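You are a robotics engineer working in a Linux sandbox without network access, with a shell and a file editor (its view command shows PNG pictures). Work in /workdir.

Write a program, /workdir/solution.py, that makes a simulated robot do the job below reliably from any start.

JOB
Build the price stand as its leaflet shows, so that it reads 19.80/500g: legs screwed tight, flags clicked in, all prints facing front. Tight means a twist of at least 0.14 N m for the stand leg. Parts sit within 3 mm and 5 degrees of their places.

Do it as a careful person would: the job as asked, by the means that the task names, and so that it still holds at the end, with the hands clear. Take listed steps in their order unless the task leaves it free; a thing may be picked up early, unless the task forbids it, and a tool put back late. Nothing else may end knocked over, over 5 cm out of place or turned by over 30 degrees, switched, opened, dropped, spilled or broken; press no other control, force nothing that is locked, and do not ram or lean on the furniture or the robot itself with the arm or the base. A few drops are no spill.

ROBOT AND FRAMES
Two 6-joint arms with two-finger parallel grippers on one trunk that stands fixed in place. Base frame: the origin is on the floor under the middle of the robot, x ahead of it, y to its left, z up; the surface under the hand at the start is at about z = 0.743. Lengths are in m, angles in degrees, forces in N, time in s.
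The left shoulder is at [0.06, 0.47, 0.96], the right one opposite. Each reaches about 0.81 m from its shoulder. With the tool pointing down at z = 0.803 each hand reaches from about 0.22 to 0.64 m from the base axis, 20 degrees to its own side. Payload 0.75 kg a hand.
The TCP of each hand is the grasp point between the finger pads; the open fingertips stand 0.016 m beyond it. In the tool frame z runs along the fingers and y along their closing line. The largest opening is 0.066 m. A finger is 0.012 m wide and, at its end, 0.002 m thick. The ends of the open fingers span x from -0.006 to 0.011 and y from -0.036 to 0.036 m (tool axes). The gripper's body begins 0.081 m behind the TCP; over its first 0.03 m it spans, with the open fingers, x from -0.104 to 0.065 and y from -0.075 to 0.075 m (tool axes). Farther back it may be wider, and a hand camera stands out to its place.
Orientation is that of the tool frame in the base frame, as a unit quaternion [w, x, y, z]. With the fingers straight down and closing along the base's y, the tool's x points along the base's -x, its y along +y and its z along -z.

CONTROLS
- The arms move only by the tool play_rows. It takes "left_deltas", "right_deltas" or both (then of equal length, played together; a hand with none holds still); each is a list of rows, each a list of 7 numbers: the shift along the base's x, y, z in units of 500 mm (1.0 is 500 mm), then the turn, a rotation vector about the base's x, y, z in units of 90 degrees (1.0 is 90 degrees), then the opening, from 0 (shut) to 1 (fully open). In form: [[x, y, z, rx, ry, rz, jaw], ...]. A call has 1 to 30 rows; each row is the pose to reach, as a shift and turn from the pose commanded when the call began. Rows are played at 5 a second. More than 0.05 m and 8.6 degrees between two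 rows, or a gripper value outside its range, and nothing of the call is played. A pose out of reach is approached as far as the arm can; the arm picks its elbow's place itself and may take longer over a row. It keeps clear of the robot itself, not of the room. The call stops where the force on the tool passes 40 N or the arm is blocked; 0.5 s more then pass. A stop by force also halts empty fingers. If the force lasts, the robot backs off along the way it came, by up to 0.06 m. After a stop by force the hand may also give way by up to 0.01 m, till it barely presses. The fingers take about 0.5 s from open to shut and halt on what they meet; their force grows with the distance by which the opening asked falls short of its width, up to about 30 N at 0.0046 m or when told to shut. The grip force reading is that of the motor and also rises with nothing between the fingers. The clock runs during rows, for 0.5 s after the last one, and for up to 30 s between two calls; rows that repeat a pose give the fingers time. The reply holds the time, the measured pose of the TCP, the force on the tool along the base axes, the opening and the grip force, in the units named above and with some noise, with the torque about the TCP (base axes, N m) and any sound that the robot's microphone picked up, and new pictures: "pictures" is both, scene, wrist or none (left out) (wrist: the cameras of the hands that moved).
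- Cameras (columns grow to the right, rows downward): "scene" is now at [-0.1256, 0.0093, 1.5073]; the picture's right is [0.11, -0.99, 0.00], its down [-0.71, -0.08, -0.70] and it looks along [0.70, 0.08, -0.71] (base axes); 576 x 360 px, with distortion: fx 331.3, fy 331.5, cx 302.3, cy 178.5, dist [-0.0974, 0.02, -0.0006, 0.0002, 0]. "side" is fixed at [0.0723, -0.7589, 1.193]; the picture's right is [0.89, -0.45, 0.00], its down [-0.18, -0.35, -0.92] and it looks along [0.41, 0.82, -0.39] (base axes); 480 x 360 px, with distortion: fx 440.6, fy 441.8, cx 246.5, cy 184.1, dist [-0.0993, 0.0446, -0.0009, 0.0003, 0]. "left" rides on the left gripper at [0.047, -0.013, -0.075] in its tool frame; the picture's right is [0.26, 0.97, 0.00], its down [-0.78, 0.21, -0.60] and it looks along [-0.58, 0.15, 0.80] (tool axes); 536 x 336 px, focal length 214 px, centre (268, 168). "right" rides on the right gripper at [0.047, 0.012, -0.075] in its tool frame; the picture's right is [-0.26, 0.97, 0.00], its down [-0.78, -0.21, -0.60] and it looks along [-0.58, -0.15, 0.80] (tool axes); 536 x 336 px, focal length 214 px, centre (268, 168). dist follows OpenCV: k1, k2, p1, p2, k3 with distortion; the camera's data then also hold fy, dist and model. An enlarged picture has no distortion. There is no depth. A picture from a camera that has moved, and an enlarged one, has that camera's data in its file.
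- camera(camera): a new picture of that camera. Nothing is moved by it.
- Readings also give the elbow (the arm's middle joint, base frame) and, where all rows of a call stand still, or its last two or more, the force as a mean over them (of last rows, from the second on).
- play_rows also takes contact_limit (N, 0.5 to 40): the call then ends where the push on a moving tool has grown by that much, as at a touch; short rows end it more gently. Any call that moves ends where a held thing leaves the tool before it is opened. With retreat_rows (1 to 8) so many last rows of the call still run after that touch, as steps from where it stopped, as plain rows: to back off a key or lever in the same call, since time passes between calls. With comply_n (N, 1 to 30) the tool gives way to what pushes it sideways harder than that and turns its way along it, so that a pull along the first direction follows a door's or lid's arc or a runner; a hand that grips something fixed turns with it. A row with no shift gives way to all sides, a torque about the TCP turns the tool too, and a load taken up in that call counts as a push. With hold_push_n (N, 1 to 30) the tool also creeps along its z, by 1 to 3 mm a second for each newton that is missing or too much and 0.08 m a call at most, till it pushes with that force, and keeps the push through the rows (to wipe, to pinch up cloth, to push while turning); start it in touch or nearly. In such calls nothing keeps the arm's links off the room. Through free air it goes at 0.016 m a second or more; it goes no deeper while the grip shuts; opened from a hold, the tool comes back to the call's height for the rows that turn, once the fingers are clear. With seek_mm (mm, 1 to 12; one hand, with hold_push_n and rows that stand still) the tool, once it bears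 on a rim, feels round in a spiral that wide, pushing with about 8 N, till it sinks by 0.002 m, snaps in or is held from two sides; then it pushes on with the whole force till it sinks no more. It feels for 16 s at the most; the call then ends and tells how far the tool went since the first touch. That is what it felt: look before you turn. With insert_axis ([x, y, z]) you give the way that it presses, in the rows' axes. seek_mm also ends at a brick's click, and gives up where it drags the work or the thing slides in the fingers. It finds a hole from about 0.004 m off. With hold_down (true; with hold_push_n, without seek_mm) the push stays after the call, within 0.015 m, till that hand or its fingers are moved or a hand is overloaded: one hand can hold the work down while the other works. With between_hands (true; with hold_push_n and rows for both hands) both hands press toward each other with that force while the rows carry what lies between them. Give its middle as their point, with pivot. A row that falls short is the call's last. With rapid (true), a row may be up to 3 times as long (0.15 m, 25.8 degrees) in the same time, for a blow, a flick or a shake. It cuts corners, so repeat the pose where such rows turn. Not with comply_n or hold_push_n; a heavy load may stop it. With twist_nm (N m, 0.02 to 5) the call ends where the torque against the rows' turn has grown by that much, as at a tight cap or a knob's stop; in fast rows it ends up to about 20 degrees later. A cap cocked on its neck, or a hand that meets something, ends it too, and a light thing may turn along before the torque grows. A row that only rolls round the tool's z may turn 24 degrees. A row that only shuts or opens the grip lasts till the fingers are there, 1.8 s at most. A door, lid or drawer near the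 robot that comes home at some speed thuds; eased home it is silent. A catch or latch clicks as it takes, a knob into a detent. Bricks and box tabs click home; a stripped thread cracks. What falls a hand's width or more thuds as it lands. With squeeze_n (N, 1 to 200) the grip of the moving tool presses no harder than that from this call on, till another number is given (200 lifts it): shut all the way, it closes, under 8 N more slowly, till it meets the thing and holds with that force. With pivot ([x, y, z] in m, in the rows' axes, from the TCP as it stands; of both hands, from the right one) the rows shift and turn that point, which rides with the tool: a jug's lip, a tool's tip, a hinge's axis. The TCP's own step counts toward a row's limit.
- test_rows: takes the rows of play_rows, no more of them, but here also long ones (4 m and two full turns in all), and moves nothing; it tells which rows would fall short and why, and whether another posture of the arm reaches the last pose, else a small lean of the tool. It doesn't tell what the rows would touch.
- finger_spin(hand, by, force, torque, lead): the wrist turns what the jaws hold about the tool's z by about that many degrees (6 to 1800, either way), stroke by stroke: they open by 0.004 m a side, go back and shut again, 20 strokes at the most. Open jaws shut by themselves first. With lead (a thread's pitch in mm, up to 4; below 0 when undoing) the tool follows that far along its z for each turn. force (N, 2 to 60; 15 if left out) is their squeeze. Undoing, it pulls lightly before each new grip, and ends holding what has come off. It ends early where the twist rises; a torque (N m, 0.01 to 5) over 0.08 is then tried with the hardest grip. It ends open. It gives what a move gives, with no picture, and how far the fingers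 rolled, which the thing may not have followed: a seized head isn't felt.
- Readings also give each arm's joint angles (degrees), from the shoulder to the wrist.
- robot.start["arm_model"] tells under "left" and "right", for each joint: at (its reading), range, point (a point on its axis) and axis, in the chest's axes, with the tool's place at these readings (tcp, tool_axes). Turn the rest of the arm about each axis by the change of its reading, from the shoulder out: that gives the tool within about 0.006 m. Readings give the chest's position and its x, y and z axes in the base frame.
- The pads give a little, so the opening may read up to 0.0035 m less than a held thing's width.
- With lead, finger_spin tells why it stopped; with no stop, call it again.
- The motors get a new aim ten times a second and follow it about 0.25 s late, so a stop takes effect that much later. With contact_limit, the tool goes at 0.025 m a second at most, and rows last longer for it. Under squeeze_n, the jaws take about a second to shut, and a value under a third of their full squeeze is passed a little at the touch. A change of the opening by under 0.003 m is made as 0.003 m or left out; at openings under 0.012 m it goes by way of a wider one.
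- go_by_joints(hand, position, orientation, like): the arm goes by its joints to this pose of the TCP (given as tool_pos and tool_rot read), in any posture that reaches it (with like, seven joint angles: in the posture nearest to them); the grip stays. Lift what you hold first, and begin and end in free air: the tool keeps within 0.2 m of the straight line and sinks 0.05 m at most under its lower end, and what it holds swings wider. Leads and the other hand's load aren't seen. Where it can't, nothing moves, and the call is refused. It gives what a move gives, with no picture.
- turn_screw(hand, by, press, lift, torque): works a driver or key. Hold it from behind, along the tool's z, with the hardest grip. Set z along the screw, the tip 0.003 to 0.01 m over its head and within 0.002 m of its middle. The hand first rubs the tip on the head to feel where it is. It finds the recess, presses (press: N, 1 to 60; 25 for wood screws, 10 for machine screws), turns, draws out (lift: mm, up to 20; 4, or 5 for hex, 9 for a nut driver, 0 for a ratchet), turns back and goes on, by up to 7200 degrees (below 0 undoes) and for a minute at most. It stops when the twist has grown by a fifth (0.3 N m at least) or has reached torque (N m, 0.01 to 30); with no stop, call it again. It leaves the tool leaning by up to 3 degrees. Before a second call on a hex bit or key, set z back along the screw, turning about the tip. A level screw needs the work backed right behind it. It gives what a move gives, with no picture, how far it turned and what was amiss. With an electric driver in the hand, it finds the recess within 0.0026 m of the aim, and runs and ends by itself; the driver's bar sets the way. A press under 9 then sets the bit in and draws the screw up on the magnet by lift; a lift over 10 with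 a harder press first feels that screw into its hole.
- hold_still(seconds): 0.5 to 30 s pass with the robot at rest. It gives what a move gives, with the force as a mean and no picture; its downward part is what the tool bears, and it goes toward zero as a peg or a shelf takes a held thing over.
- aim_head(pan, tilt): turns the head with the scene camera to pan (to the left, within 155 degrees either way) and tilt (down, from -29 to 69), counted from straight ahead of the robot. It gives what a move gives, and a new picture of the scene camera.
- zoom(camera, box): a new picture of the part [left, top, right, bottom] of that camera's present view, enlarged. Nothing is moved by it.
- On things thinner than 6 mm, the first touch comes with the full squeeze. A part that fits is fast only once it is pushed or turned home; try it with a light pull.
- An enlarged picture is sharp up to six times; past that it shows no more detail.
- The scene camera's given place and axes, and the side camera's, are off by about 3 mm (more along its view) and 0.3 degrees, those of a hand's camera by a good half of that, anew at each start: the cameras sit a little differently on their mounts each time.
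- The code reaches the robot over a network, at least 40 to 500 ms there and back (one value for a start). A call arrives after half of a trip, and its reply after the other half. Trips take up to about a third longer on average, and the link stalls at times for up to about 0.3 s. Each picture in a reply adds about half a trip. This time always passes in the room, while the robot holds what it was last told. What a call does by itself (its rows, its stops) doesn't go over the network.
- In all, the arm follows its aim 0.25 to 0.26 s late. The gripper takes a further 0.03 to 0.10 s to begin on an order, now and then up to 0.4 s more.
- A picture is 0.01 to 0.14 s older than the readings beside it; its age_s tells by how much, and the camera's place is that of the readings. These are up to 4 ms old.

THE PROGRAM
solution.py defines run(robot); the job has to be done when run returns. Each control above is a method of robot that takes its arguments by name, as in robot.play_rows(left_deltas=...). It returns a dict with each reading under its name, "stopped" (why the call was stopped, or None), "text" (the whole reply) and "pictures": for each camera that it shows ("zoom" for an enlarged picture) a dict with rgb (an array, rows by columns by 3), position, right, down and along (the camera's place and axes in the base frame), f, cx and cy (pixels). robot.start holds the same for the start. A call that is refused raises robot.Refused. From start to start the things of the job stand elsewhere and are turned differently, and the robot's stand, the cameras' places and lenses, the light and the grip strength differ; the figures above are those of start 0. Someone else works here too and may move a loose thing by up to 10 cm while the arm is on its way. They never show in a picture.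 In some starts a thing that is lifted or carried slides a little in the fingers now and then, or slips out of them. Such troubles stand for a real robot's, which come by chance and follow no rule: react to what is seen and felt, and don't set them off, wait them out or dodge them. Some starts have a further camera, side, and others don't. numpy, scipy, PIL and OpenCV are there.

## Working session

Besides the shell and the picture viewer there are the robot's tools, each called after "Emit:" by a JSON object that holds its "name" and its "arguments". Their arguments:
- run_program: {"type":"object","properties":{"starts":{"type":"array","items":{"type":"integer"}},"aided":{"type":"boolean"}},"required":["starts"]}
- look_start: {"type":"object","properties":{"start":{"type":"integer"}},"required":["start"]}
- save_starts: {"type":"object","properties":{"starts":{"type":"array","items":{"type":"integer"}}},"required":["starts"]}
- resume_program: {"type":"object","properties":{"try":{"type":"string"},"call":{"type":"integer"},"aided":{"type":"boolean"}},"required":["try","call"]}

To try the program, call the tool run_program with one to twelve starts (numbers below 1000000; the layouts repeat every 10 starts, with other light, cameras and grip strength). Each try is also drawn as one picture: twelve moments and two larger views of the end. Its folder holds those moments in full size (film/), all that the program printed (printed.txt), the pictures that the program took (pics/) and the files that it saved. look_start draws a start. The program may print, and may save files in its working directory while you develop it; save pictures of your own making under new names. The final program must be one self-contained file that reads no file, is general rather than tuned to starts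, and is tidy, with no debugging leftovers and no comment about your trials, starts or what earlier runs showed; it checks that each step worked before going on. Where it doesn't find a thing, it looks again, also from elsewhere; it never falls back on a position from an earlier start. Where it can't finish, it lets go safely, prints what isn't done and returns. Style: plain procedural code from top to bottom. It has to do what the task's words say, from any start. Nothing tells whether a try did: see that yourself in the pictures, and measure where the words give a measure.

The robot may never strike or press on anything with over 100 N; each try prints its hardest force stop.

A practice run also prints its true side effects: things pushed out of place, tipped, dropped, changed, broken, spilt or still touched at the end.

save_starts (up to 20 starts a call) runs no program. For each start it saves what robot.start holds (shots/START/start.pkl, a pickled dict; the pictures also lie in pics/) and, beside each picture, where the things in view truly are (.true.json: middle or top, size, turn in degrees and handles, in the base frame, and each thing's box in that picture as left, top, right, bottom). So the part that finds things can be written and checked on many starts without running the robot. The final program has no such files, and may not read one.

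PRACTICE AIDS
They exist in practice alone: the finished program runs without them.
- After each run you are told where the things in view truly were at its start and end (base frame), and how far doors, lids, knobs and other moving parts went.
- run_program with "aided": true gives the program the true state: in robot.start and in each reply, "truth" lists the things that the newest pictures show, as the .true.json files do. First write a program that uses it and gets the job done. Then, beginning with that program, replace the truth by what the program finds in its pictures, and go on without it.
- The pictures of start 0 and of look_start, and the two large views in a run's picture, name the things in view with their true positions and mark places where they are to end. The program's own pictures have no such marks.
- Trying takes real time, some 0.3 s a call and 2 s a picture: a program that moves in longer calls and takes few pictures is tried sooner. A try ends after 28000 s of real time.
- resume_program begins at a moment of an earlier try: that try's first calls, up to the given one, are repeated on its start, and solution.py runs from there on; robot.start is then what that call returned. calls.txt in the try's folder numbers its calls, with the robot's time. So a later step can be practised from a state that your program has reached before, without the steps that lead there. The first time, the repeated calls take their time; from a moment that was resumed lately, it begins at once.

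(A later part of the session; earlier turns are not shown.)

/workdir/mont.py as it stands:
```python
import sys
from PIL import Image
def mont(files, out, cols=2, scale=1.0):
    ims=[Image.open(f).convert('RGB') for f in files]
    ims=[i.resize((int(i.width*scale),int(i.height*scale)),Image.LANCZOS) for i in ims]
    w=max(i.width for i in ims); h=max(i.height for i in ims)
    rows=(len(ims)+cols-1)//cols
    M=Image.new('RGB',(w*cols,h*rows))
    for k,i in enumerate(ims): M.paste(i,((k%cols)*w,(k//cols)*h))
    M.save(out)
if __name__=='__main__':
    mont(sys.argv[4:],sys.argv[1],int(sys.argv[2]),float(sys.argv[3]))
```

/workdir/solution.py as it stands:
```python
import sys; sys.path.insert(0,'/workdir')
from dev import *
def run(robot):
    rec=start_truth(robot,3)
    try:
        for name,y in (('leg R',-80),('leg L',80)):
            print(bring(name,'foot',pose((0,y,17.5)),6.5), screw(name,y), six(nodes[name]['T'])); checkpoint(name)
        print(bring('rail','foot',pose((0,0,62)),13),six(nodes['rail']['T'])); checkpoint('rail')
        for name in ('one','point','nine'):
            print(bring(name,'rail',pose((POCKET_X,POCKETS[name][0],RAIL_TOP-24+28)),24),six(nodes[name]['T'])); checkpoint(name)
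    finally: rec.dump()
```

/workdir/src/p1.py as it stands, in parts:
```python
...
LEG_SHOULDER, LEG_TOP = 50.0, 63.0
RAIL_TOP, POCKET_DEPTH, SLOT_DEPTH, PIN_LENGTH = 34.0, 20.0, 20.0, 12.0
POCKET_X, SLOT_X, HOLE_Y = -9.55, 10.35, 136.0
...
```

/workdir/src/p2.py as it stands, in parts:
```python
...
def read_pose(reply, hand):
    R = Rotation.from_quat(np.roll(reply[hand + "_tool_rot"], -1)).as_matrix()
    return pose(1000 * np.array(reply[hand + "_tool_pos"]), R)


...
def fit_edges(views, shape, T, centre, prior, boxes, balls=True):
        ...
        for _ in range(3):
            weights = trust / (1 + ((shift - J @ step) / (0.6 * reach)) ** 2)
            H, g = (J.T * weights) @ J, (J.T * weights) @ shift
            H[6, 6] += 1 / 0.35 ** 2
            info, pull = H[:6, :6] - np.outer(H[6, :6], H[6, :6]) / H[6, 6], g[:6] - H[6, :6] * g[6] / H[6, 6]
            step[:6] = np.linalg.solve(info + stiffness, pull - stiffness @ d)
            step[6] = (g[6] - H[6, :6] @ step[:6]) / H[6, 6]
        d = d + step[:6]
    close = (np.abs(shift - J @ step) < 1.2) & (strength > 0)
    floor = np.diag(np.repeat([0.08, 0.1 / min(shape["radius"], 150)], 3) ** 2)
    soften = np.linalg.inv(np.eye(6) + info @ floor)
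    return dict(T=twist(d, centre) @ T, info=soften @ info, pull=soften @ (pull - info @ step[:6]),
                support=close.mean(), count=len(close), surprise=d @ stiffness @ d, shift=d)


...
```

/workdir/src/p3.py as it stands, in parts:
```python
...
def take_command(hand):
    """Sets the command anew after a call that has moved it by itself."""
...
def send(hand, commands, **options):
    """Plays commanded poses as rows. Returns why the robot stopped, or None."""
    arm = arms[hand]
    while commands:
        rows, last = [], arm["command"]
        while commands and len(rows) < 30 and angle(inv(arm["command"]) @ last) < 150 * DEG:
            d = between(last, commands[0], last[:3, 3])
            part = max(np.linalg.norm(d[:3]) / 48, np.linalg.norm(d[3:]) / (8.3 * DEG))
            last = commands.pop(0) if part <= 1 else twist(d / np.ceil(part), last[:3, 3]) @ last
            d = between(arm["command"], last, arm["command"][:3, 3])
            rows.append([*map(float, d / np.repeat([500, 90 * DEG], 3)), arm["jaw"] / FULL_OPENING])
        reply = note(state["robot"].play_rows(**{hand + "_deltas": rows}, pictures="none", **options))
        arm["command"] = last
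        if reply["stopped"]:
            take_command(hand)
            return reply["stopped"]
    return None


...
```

View /workdir/tmp/a.png

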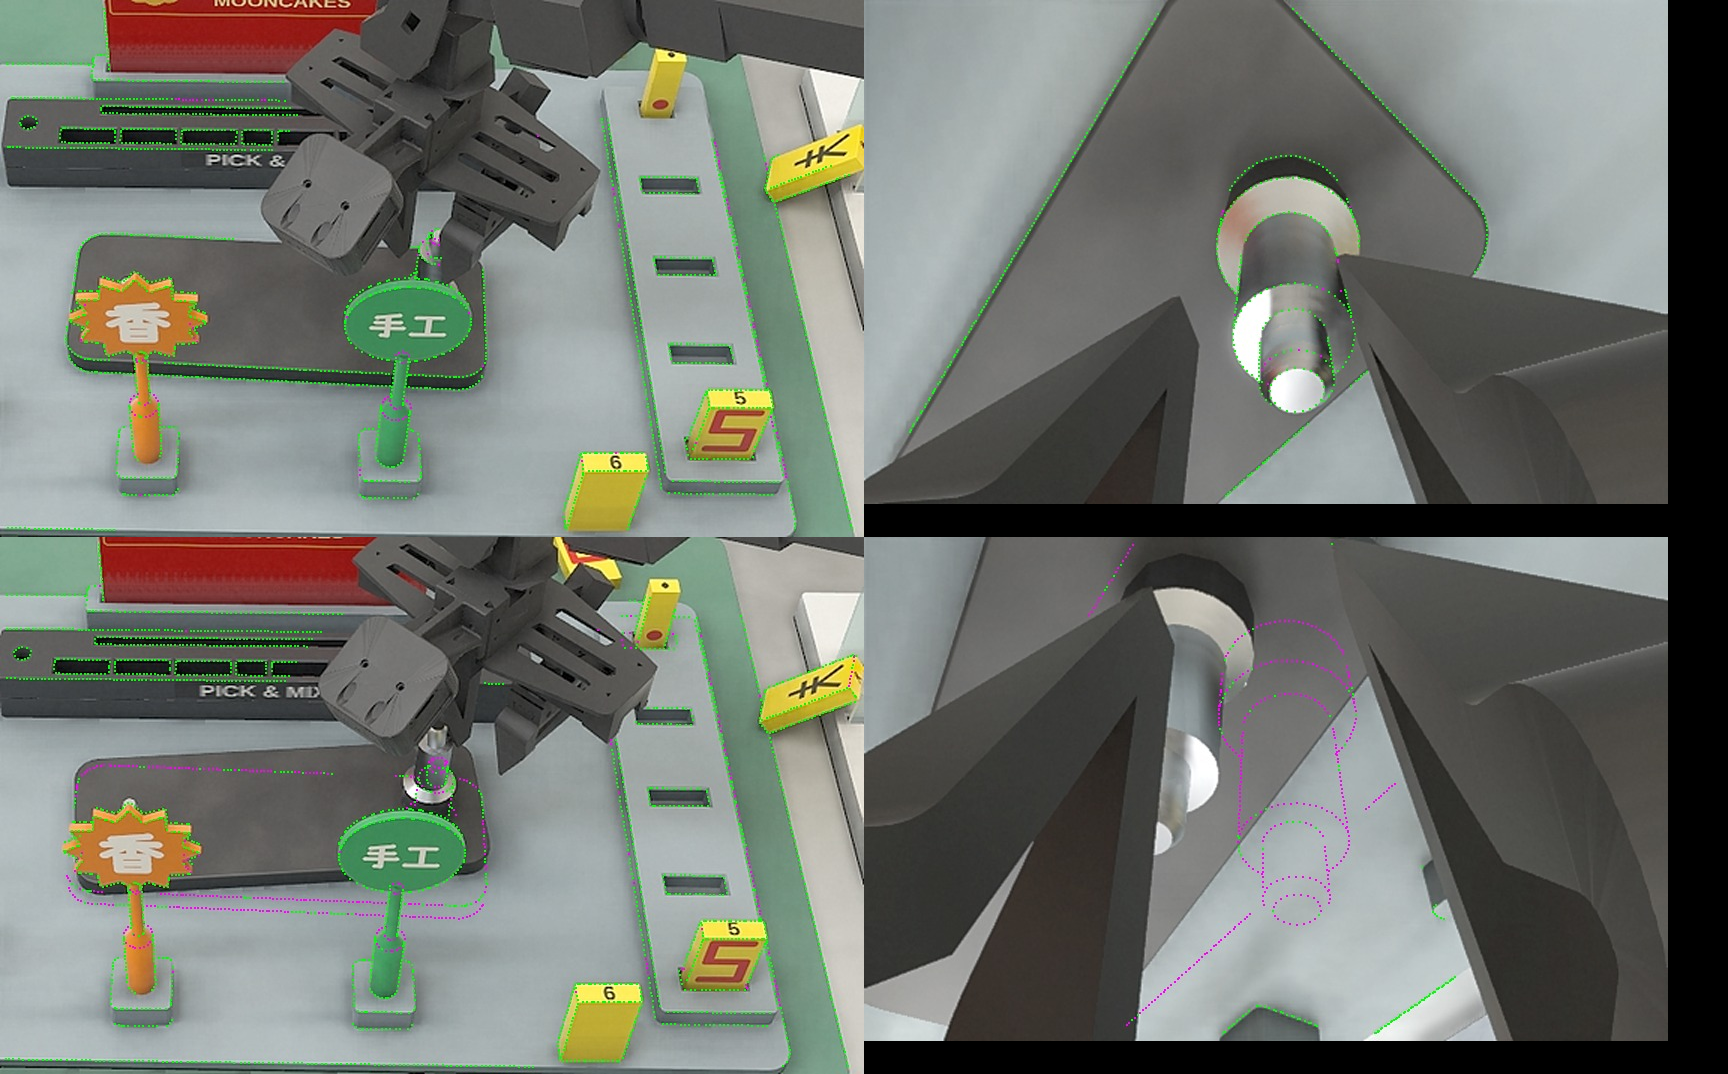

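```bash
cd /workdir && ls -l --time-style=full-iso runs/011_start3/*.pkl runs/011_start3/solution.py runs/011_start3/film.png | cut -c25-; tail -3 runs/011_start3/calls.txt; sed -n 140,260p runs/011_start3/log.txt | cut -c1-200; ls -l --time-style=full-iso runs/005_start*/log.pkl runs/005_start*/solution.py runs/005_start*/film.png
```

```text
  2083605 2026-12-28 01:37:59.240972240 +0000 runs/011_start3/ck_legL.pkl
  2083598 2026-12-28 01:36:39.727817497 +0000 runs/011_start3/ck_legR.pkl
  2083636 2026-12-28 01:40:53.429069949 +0000 runs/011_start3/ck_nine.pkl
  2083611 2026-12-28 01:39:03.840430395 +0000 runs/011_start3/ck_one.pkl
  2083615 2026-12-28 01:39:49.773192538 +0000 runs/011_start3/ck_point.pkl
  2083611 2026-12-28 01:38:47.349753690 +0000 runs/011_start3/ck_rail.pkl
  1434183 1970-01-01 00:00:00.000000000 +0000 runs/011_start3/film.png
 81029982 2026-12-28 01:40:53.538186123 +0000 runs/011_start3/log.pkl
      577 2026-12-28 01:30:48.679811738 +0000 runs/011_start3/solution.py
306 565.9 s zoom
307 566.4 s zoom
308 572.1 s play_rows
  look 208 right camera 0.67mm/px board 0.96/2 foot 0.75/1 leg R 0.83/0 rail 0.83/0
  move 209 right 5 miss [ 0.04 -0.03  0.18 -0.24  0.19  0.08] [-0.98 -1.04 -1.15] 
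  look 210 scene 0.85mm/px board 0.98/0 foot 0.94/0 card 0.99/0 star 0.86/0 round 0.87/0 leg R 0.89/0 weight 0.80/0 three 1.00/0 seven 0.83/0 rail 0.97/0
  look 211 right camera 0.54mm/px board 1.00/6 foot 1.00/1 leg R 0.91/0 rail 0.79/1
  move 212 right 3 miss [ 0.08 -0.03 -0.06 -0.01 -0.08  0.08] [-0.13  1.05  0.87] 
  look 213 scene 0.85mm/px board 0.99/0 foot 0.95/0 card 0.99/0 star 0.86/0 round 0.88/0 leg R 0.87/0 weight 0.76/0 three 1.00/0 seven 0.81/0 rail 0.95/0
  look 214 right camera 0.49mm/px board 1.00/1 foot 0.87/5 rail 0.81/2
  move 216 right 6 miss [ 0.03  0.18  0.3   0.15  0.29 -0.31] [-2.45 -1.44 -4.49] 
  look 217 scene 0.86mm/px board 0.96/0 foot 0.94/0 card 0.98/0 star 0.89/0 round 0.94/0 leg R 0.86/0 weight 0.80/0 three 1.00/0 seven 0.81/0 rail 0.98/9
  look 218 right camera 0.49mm/px board 0.96/0 foot 0.78/0 leg R 0.81/0 rail 0.68/0
  move 219 right 7 miss [-0.06  0.25  0.15  0.14  0.12 -0.13] [-0.78 -1.2  -3.64] 
  look 220 scene 0.60mm/px board 0.95/0 foot 0.94/0 card 1.00/0 star 0.87/0 round 0.87/0 leg R 0.87/0 rail 0.98/0
  look 221 right camera 0.49mm/px board 0.99/1 foot 0.99/0 star 0.79/0 rail 0.89/3
  move 222 right 3 miss [-0.03  0.08  0.2   0.19 -0.07 -0.22] [-0.67 -0.62 -1.98] 
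  look 223 scene 0.60mm/px board 0.96/0 foot 0.96/0 card 1.00/0 star 0.87/0 round 0.87/0 leg R 0.93/0 rail 0.98/3
  look 224 right camera 0.49mm/px board 0.99/0 foot 0.99/0 star 0.94/1 rail 0.80/2
  move 225 right 3 miss [-0.01 -0.55  0.2   0.02 -0.39  0.2 ] [0.9  0.8  4.94] 
  move 226 right 1 miss [-0.01 -0.23  0.56 -0.03 -0.34 -0.17] [-0.66 -1.16 -0.64] 
  look 227 scene 0.60mm/px board 0.97/0 foot 0.94/0 card 1.00/0 star 0.88/0 round 0.88/0 leg R 0.92/0 rail 0.98/0
  look 228 right camera 0.49mm/px board 0.99/0 foot 0.99/0 star 0.76/0 rail 0.86/2
  move 229 right 4 miss [-0.01 -0.2  -0.2  -0.21  0.15  0.86] [1.01 0.19 3.07] 
  move 230 right 5 miss [ 0.   -0.23  0.17  0.01 -0.32 -0.59] [0.47 0.44 1.71] 
  look 231 scene 0.61mm/px board 0.96/0 foot 0.98/0 card 1.00/0 star 0.82/0 round 0.89/0 leg R 0.87/0 rail 0.90/2
  look 232 right camera 0.49mm/px board 0.99/2 foot 0.99/2 star 1.00/0 rail 0.85/1
  move 235 right 6 miss [-0.13 -0.35  0.16  0.1  -0.02 -0.44] [ 0.57 -0.88  2.63] 
  look 236 scene 0.86mm/px board 0.94/0 foot 0.92/0 card 1.00/0 star 0.86/0 round 0.89/0 leg R 0.86/0 weight 0.81/0 nine 0.98/0 three 0.83/0 five 0.96/0 seven 0.82/0 point 0.89/0 rail 0.95/7
  look 237 right camera 0.72mm/px board 0.99/0 foot 1.00/1 star 0.86/0 round 0.86/1 yuan 1.00/0 five 0.70/6 rail 0.83/3
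CHECKPOINT rail 237
  move 238 right 13 miss [ 0.07 -0.22  0.05 -0.06 -0.24  0.18] [0.21 0.11 0.6 ] 
  move 239 left 19 miss [-0.09  0.31 -0.45  0.07  0.32 -0.13] [ 1.3  -0.42 -0.14] 
  look 240 scene 0.82mm/px board 0.91/0 rail 0.99/3 star 0.94/0 leg L 0.41/0 weight 0.97/0 eight 0.90/0 three 1.00/0 one 0.97/0
  look 241 left camera 0.29mm/px board 0.62/2 leg L 0.30/0 three 0.89/16
  move 242 left 5 miss [-0.03  0.04 -0.07 -0.11 -0.07  0.3 ] [0.83 0.04 0.05] 
  look 243 scene 0.82mm/px board 0.93/0 rail 0.99/1 star 0.94/0 leg L 0.94/10 weight 0.96/0 eight 0.89/0 three 1.00/0 one 0.95/0
  look 244 left camera 0.28mm/px board 0.63/2 leg L 0.52/5 three 0.86/4 one 0.96/0
  move 245 left 3 miss [-0.08  0.07 -0.02 -0.12  0.04 -0.  ] [ 0.27  0.77 -0.37] 
  look 246 scene 0.81mm/px board 0.92/0 rail 0.99/0 star 0.94/0 weight 0.98/0 eight 0.89/0 one 0.98/9
  look 247 left camera 0.26mm/px board 0.66/1 leg L 0.45/7 one 0.83/0
  move 249 left 6 miss [-0.01 -0.04  0.06 -0.24 -0.11  0.1 ] [ 0.41  0.55 -0.  ] 
  look 250 scene 0.79mm/px board 0.91/0 rail 1.00/0 star 0.94/0 leg L 0.48/4 weight 0.94/0 eight 0.97/0 three 1.00/2 one 0.98/0
  look 251 left camera 0.26mm/px board 0.80/2 leg L 0.40/17 three 0.72/13 one 0.80/3
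CHECKPOINT one 251
  move 252 right 14 miss [ 0.01  0.09 -0.38 -0.05  0.21  0.1 ] [0.94 0.39 1.08] 
  look 253 scene 0.91mm/px board 0.91/0 rail 0.99/1 foot 0.99/0 card 0.98/0 round 0.97/0 leg R 0.86/0 yuan 0.91/0 zero 0.98/0 point 0.92/0
  look 254 right camera 0.29mm/px board 0.73/1 zero 1.00/9 point 1.00/5
  move 255 right 5 miss [-0.1  -0.07 -0.19  0.06  0.08 -0.17] [ 1.21 -0.42  1.64] 
  look 256 scene 0.91mm/px board 0.91/0 rail 1.00/0 foot 0.99/0 card 0.99/0 round 0.97/0 leg R 0.88/0 yuan 0.91/0 zero 1.00/0 point 0.93/0
  look 257 right camera 0.28mm/px board 0.78/0 zero 0.98/0 point 0.88/1
  move 258 right 3 miss [ 0.06  0.05 -0.07 -0.2   0.16  0.07] [-0.48  0.01 -0.39] 
  look 259 scene 0.91mm/px board 0.89/0 rail 1.00/0 foot 0.99/0 card 0.98/0 round 0.96/0 leg R 0.89/0 yuan 0.91/0 zero 1.00/0 point 0.90/0
  look 260 right camera 0.27mm/px board 0.76/7 zero 1.00/3 point 0.98/5
  move 262 right 6 miss [-0.    0.04 -0.11 -0.02 -0.27 -0.04] [1.42 0.23 0.31] 
  look 263 scene 0.89mm/px board 0.88/0 rail 0.99/0 foot 1.00/0 card 0.97/0 round 1.00/0 leg R 0.89/0 yuan 0.93/0 zero 0.94/0 point 0.91/1
  look 264 right camera 0.27mm/px board 0.84/3 zero 1.00/3 point 0.85/2
  move 265 right 10 miss [-0.21 -0.48 -0.19  0.2   0.29 -0.36] [ 1.14 -1.02  6.08] 
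  look 266 scene 0.57mm/px board 0.97/0 rail 0.99/1 foot 0.99/0 card 1.00/0 star 0.86/0 round 0.87/0 leg R 0.95/0 zero 0.95/0 point 1.00/0
  look 267 right camera 0.17mm/px rail 0.82/4 foot 0.84/2 point 0.97/1
  move 268 right 4 miss [ 0.   -0.45  0.41 -0.04 -0.42 -0.17] [0.48 0.32 2.57] 
  look 269 scene 0.58mm/px board 0.96/0 rail 0.99/0 foot 0.99/0 card 1.00/0 star 0.88/0 round 0.93/0 leg R 0.95/0 zero 1.00/0 point 0.98/1
  look 270 right camera 0.18mm/px rail 0.67/0 foot 0.98/8 point 1.00/0
  move 271 right 6 miss [ 0.01 -0.08 -0.47 -0.1   0.18  0.02] [0.96 0.67 3.38] 
  move 272 right 9 miss [-0.07 -0.78 -0.67 -0.08 -0.    0.15] [ 3.35  2.19 12.03] 
  look 273 scene 0.60mm/px board 0.96/0 rail 0.98/2 foot 0.99/0 card 1.00/0 star 0.90/0 round 0.88/0 leg R 0.92/0 point 0.97/0
  look 274 right camera 0.21mm/px rail 0.83/0 foot 0.97/0 point 1.00/0
  move 277 right 6 miss [ 0.    0.18 -0.19 -0.02 -0.05 -0.07] [ 0.49  0.48 -0.71] 
  look 278 scene 0.75mm/px board 0.96/0 rail 0.94/12 foot 0.99/0 card 0.99/0 star 0.86/0 round 0.84/0 leg R 0.92/0 weight 0.96/0 zero 1.00/0 three 1.00/0 seven 0.83/0 point 0.95/4
  look 279 right camera 0.31mm/px board 1.00/2 rail 0.30/1 foot 0.92/0 point 0.95/8
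CHECKPOINT point 279
  move 281 right 28 miss [ 0.05  0.13 -0.17 -0.51 -0.06  0.57] [ 0.73 -0.03 -0.46] 
  look 282 scene 0.75mm/px board 0.95/0 foot 0.99/0 star 0.86/0 round 0.87/0 leg R 0.89/0 nine 0.95/0
  look 283 right camera 0.29mm/px board 1.00/0 foot 1.00/0 five 1.00/27 nine 0.99/6
  move 284 right 5 miss [ 0.1  -0.03  0.1  -0.24  0.09  0.06] [-1.36 -0.29 -0.37] 
  look 285 scene 0.75mm/px board 0.95/0 foot 0.99/0 star 0.86/0 round 0.88/0 leg R 0.88/0 nine 0.92/0
  look 286 right camera 0.29mm/px board 0.97/1 foot 1.00/0 round 1.00/2 five 1.00/3 nine 0.99/5
  move 287 right 3 miss [-0.12  0.2   0.26  0.15 -0.13 -0.47] [-0.79 -1.95 -2.24] 
  look 288 scene 0.75mm/px board 0.91/0 foot 1.00/0 star 0.86/0 round 0.90/0 leg R 0.88/0 nine 0.98/0
  look 289 right camera 0.29mm/px board 0.96/0 foot 1.00/0 round 1.00/0 nine 0.99/5
  move 291 right 6 miss [ 0.03  0.01 -0.08  0.28  0.14 -0.62] [-0.26  0.86  0.49] 
  look 292 scene 0.73mm/px board 0.94/0 rail 0.99/1 foot 1.00/0 round 0.89/0 leg R 0.90/0 nine 0.95/2
  look 293 right camera 0.29mm/px board 1.00/1 foot 1.00/1 star 1.00/0 round 0.67/0 leg R 0.97/1 nine 0.97/6
  move 294 right 25 miss [ 0.06  0.18 -0.26 -0.15  0.25  0.25] [ 0.3   0.44 -0.1 ] 
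  look 295 scene 0.58mm/px board 0.91/0 foot 0.94/0 star 0.91/0 eight 0.90/0
  look 296 right camera 0.28mm/px board 0.89/3 foot 0.92/6 star 0.85/3 round 0.81/2 nine 0.99/2
  move 297 right 3 miss [-0.07 -0.2   0.07 -0.01 -0.19  0.13] [0.58 0.41 1.45] 
  look 298 scene 0.59mm/px board 0.84/0 foot 0.92/0 star 0.80/0 eight 0.90/0
  look 299 right camera 0.28mm/px board 0.89/0 foot 1.00/0 star 0.89/3 round 1.00/3 nine 0.99/1
  move 300 right 4 miss [-0.02 -0.26 -0.22 -0.04  0.02 -0.14] [0.88 1.76 3.51] 
  look 301 scene 0.59mm/px board 0.84/0 foot 1.00/0 star 0.85/0 eight 0.90/0
  look 302 right camera 0.28mm/px board 0.87/2 foot 1.00/0 star 0.96/2 round 1.00/2 nine 0.99/1
  move 305 right 6 miss [-0.05 -0.17 -0.01  0.19 -0.17 -0.15] [-0.03  0.69  1.27] 
  look 306 scene 0.74mm/px board 0.98/0 rail 0.96/2 foot 1.00/0 star 0.92/0 weight 0.98/0 eight 0.92/0 three 1.00/0
  look 307 right camera 0.29mm/px board 0.86/5 foot 0.84/0 star 0.82/0 round 0.98/2 nine 0.92/1
  move 308 right 17 miss [-0.19 -0.1  -0.1  -0.01  0.05 -0.37] [ 0.   -0.78  0.89] 
CHECKPOINT nine 308
-rw-r--r-- 1 agent agent  1547109 1970-01-01 00:00:00.000000000 +0000 runs/005_start0/film.png
-rw-r--r-- 1 agent agent 81203084 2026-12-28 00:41:21.358035455 +0000 runs/005_start0/log.pkl
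-rw-r--r-- 1 agent agent     1664 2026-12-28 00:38:28.223203940 +0000 runs/005_start0/solution.py
-rw-r--r-- 1 agent agent  1527452 1970-01-01 00:00:00.000000000 +0000 runs/005_start10/film.png
-rw-r--r-- 1 agent agent 81202991 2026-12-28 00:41:05.470034785 +0000 runs/005_start10/log.pkl
-rw-r--r-- 1 agent agent     1664 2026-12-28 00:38:28.073181683 +0000 runs/005_start10/solution.py
-rw-r--r-- 1 agent agent  1483452 1970-01-01 00:00:00.000000000 +0000 runs/005_start20/film.png
-rw-r--r-- 1 agent agent 81203548 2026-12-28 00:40:49.286034102 +0000 runs/005_start20/log.pkl
-rw-r--r-- 1 agent agent     1664 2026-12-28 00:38:28.712004490 +0000 runs/005_start20/solution.py
```

```bash
cd /workdir && python3 mont.py tmp/a.png 3 0.75 runs/011_start3/ov/{0213_scene,0214_right,0218_right,0240_scene,0241_left,0247_left,0250_scene,0251_left,0278_scene,0279_right,0306_scene,0307_right}.jpg
```

```text
(no output)
```

View /workdir/tmp/a.png

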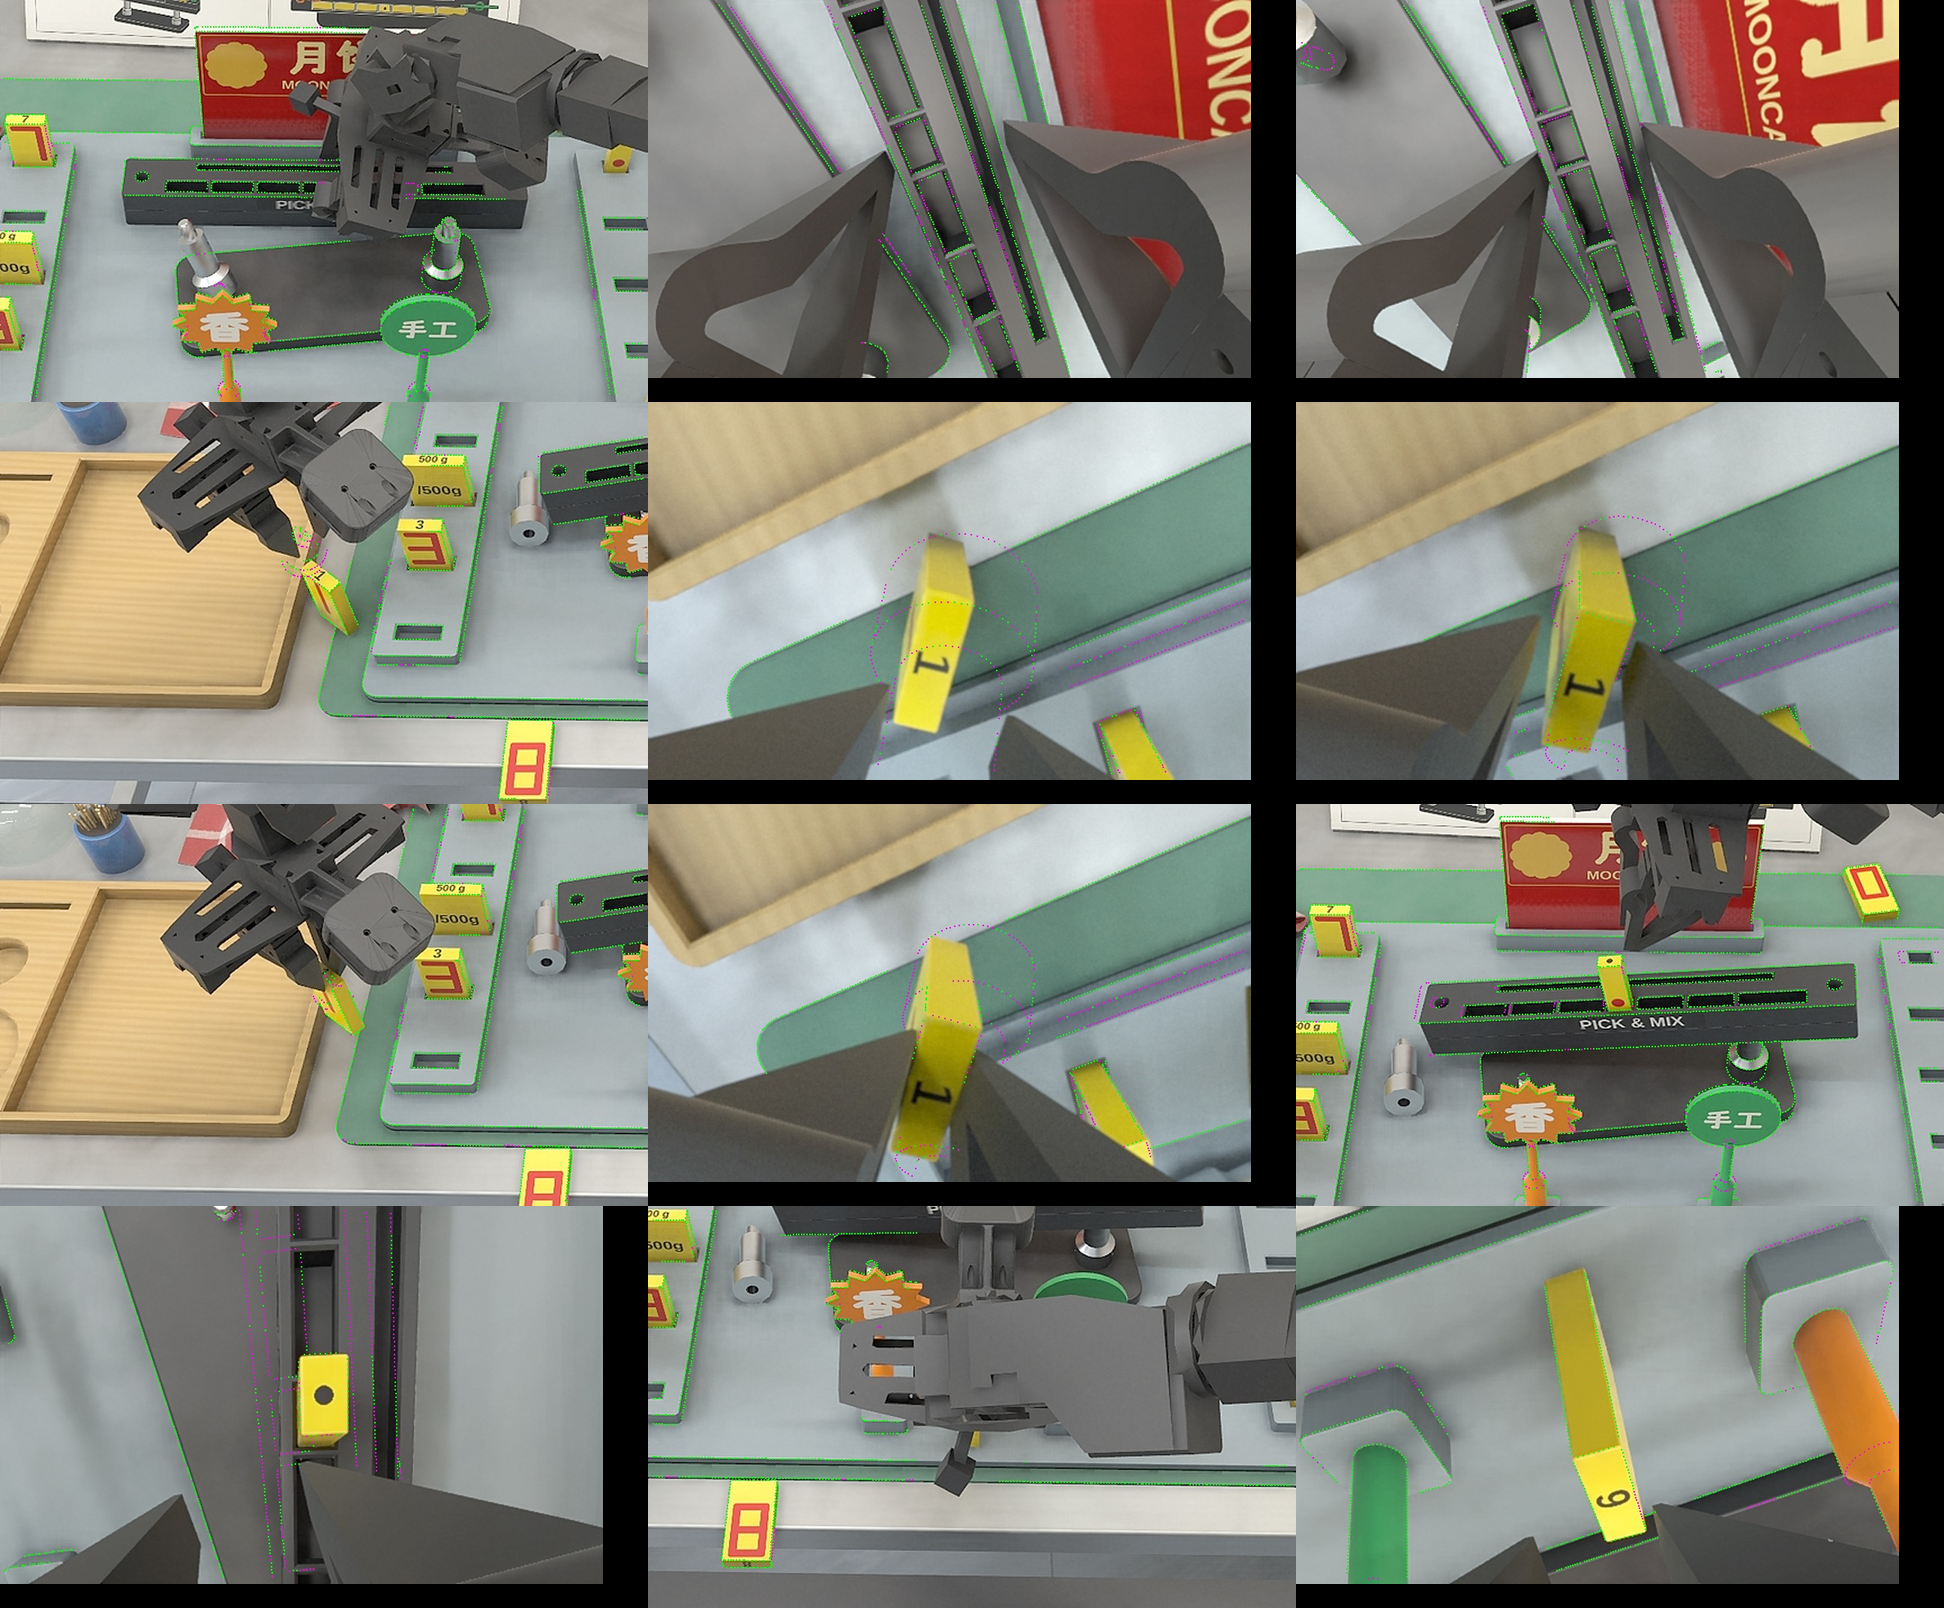

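```bash
cd /workdir && python3 mont.py tmp/a.png 2 1 runs/011_start3/ov/{0171_scene,0172_left,0175_scene,0176_left,0183_scene,0184_left}.jpg
```

```text
(no output)
```

View /workdir/tmp/a.png

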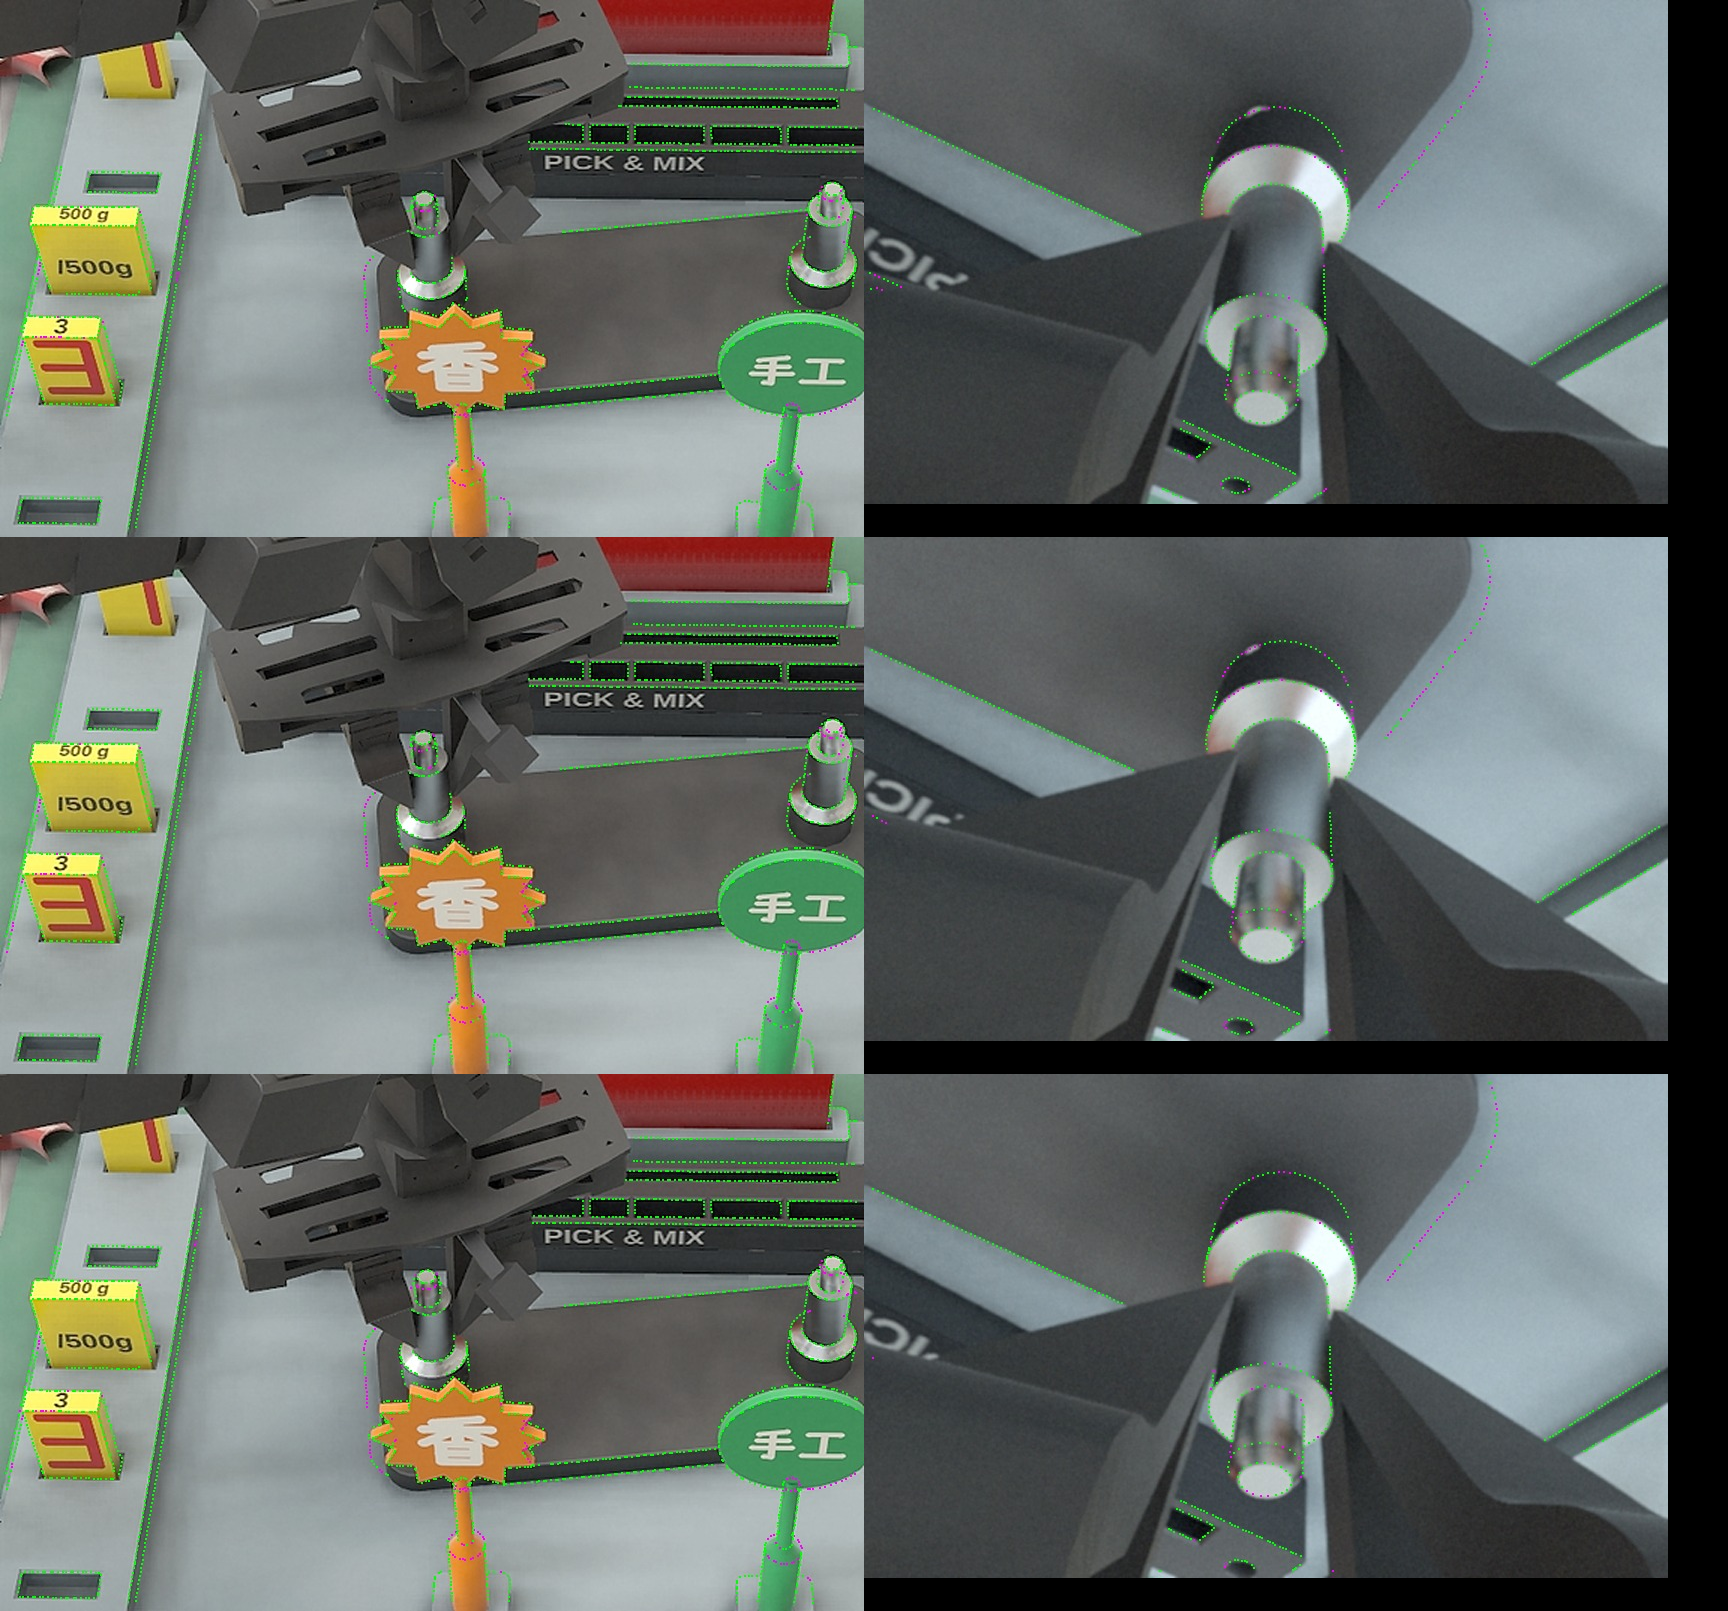

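```bash
cd /workdir
python3 - <<'E'
import re
p='src/p2.py'; s=open(p).read()
s=s.replace('''    close = (np.abs(shift - J @ step) < 1.2) & (strength > 0)
''','''    close = (np.abs(shift - J @ step) < 1.2) & (strength > 0)
    K = J[:, :3]
    few = np.eye(3) * (K ** 2).sum() * (0.01 + 3 / len(K))
    weakest = np.linalg.eigvals(np.linalg.solve(K.T @ K + few, K[close].T @ K[close] + few)).real.min()
''')
s=s.replace('''support=close.mean(), count=len(close), surprise=d @ stiffness @ d, shift=d)''','''support=min(close.mean(), weakest + 0.1), count=len(close), surprise=d @ stiffness @ d)''')
open(p,'w').write(s)
p='src/p1.py'; s=open(p).read()
s=s.replace("34.0, 20.0, 20.0, 12.0","34.0, 16.0, 16.0, 12.0")
open(p,'w').write(s)
p='src/p3.py'; s=open(p).read()
s=s.replace('''        if reply["stopped"]:
            take_command(hand)
            return reply["stopped"]''','''        if reply["stopped"]:
            arm["command"] = read_pose(reply, hand)
            print("STOP", reply["text"][:600].replace("\\n", " | "))
            return reply["stopped"]''')
open(p,'w').write(s)
E
grep -n "stopped\|commanded" -r runs/*/printed.txt | head -8 | cut -c1-400
```

```text
runs/002_start0/printed.txt:24:{'stopped': None, 'clock': 5.5, 'left_tool_pos': [0.2954, 0.2715, 1.0094], 'left_tool_rot': [-0.009, 0.002, 1.0, 0.007], 'left_wrist_force': [6.1, -7.3, 2.5], 'left_moment': [0.24, 0.15, -0.01], 'left_gripper_width': 0.0659, 'left_grasp_force': 0.1, 'left_joint angles': [40.1, -7.9, 0.0, 108.7, 0.0, 80.5, 39.8], 'left_elbow': [0.0739, 0.4591, 1.265], 'right_tool_pos'
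runs/009_start3/printed.txt:14:['fingers rolled: 32.0', 'strokes: 4', 'stopped: the arm has no room for the strokes'] the arm has no room for the strokes
runs/009_start3/printed.txt:39:stopped: the arm has no room for the strokes
runs/009_start3/printed.txt:42:['fingers rolled: 42.0', 'strokes: 4', 'stopped: the arm has no room for the strokes'] the arm has no room for the strokes
runs/009_start3/printed.txt:45:['fingers rolled: 79.0', 'strokes: 3', 'stopped: the arm has no room for the strokes'] the arm has no room for the strokes
runs/009_start3/printed.txt:48:['stopped: the force on the tool changed by as much as was asked; the commanded pose is now the measured one', 'fingers rolled: 199.0', 'strokes: 5'] the force on the tool changed by as much as was asked; the commanded pose is now the measured one
```

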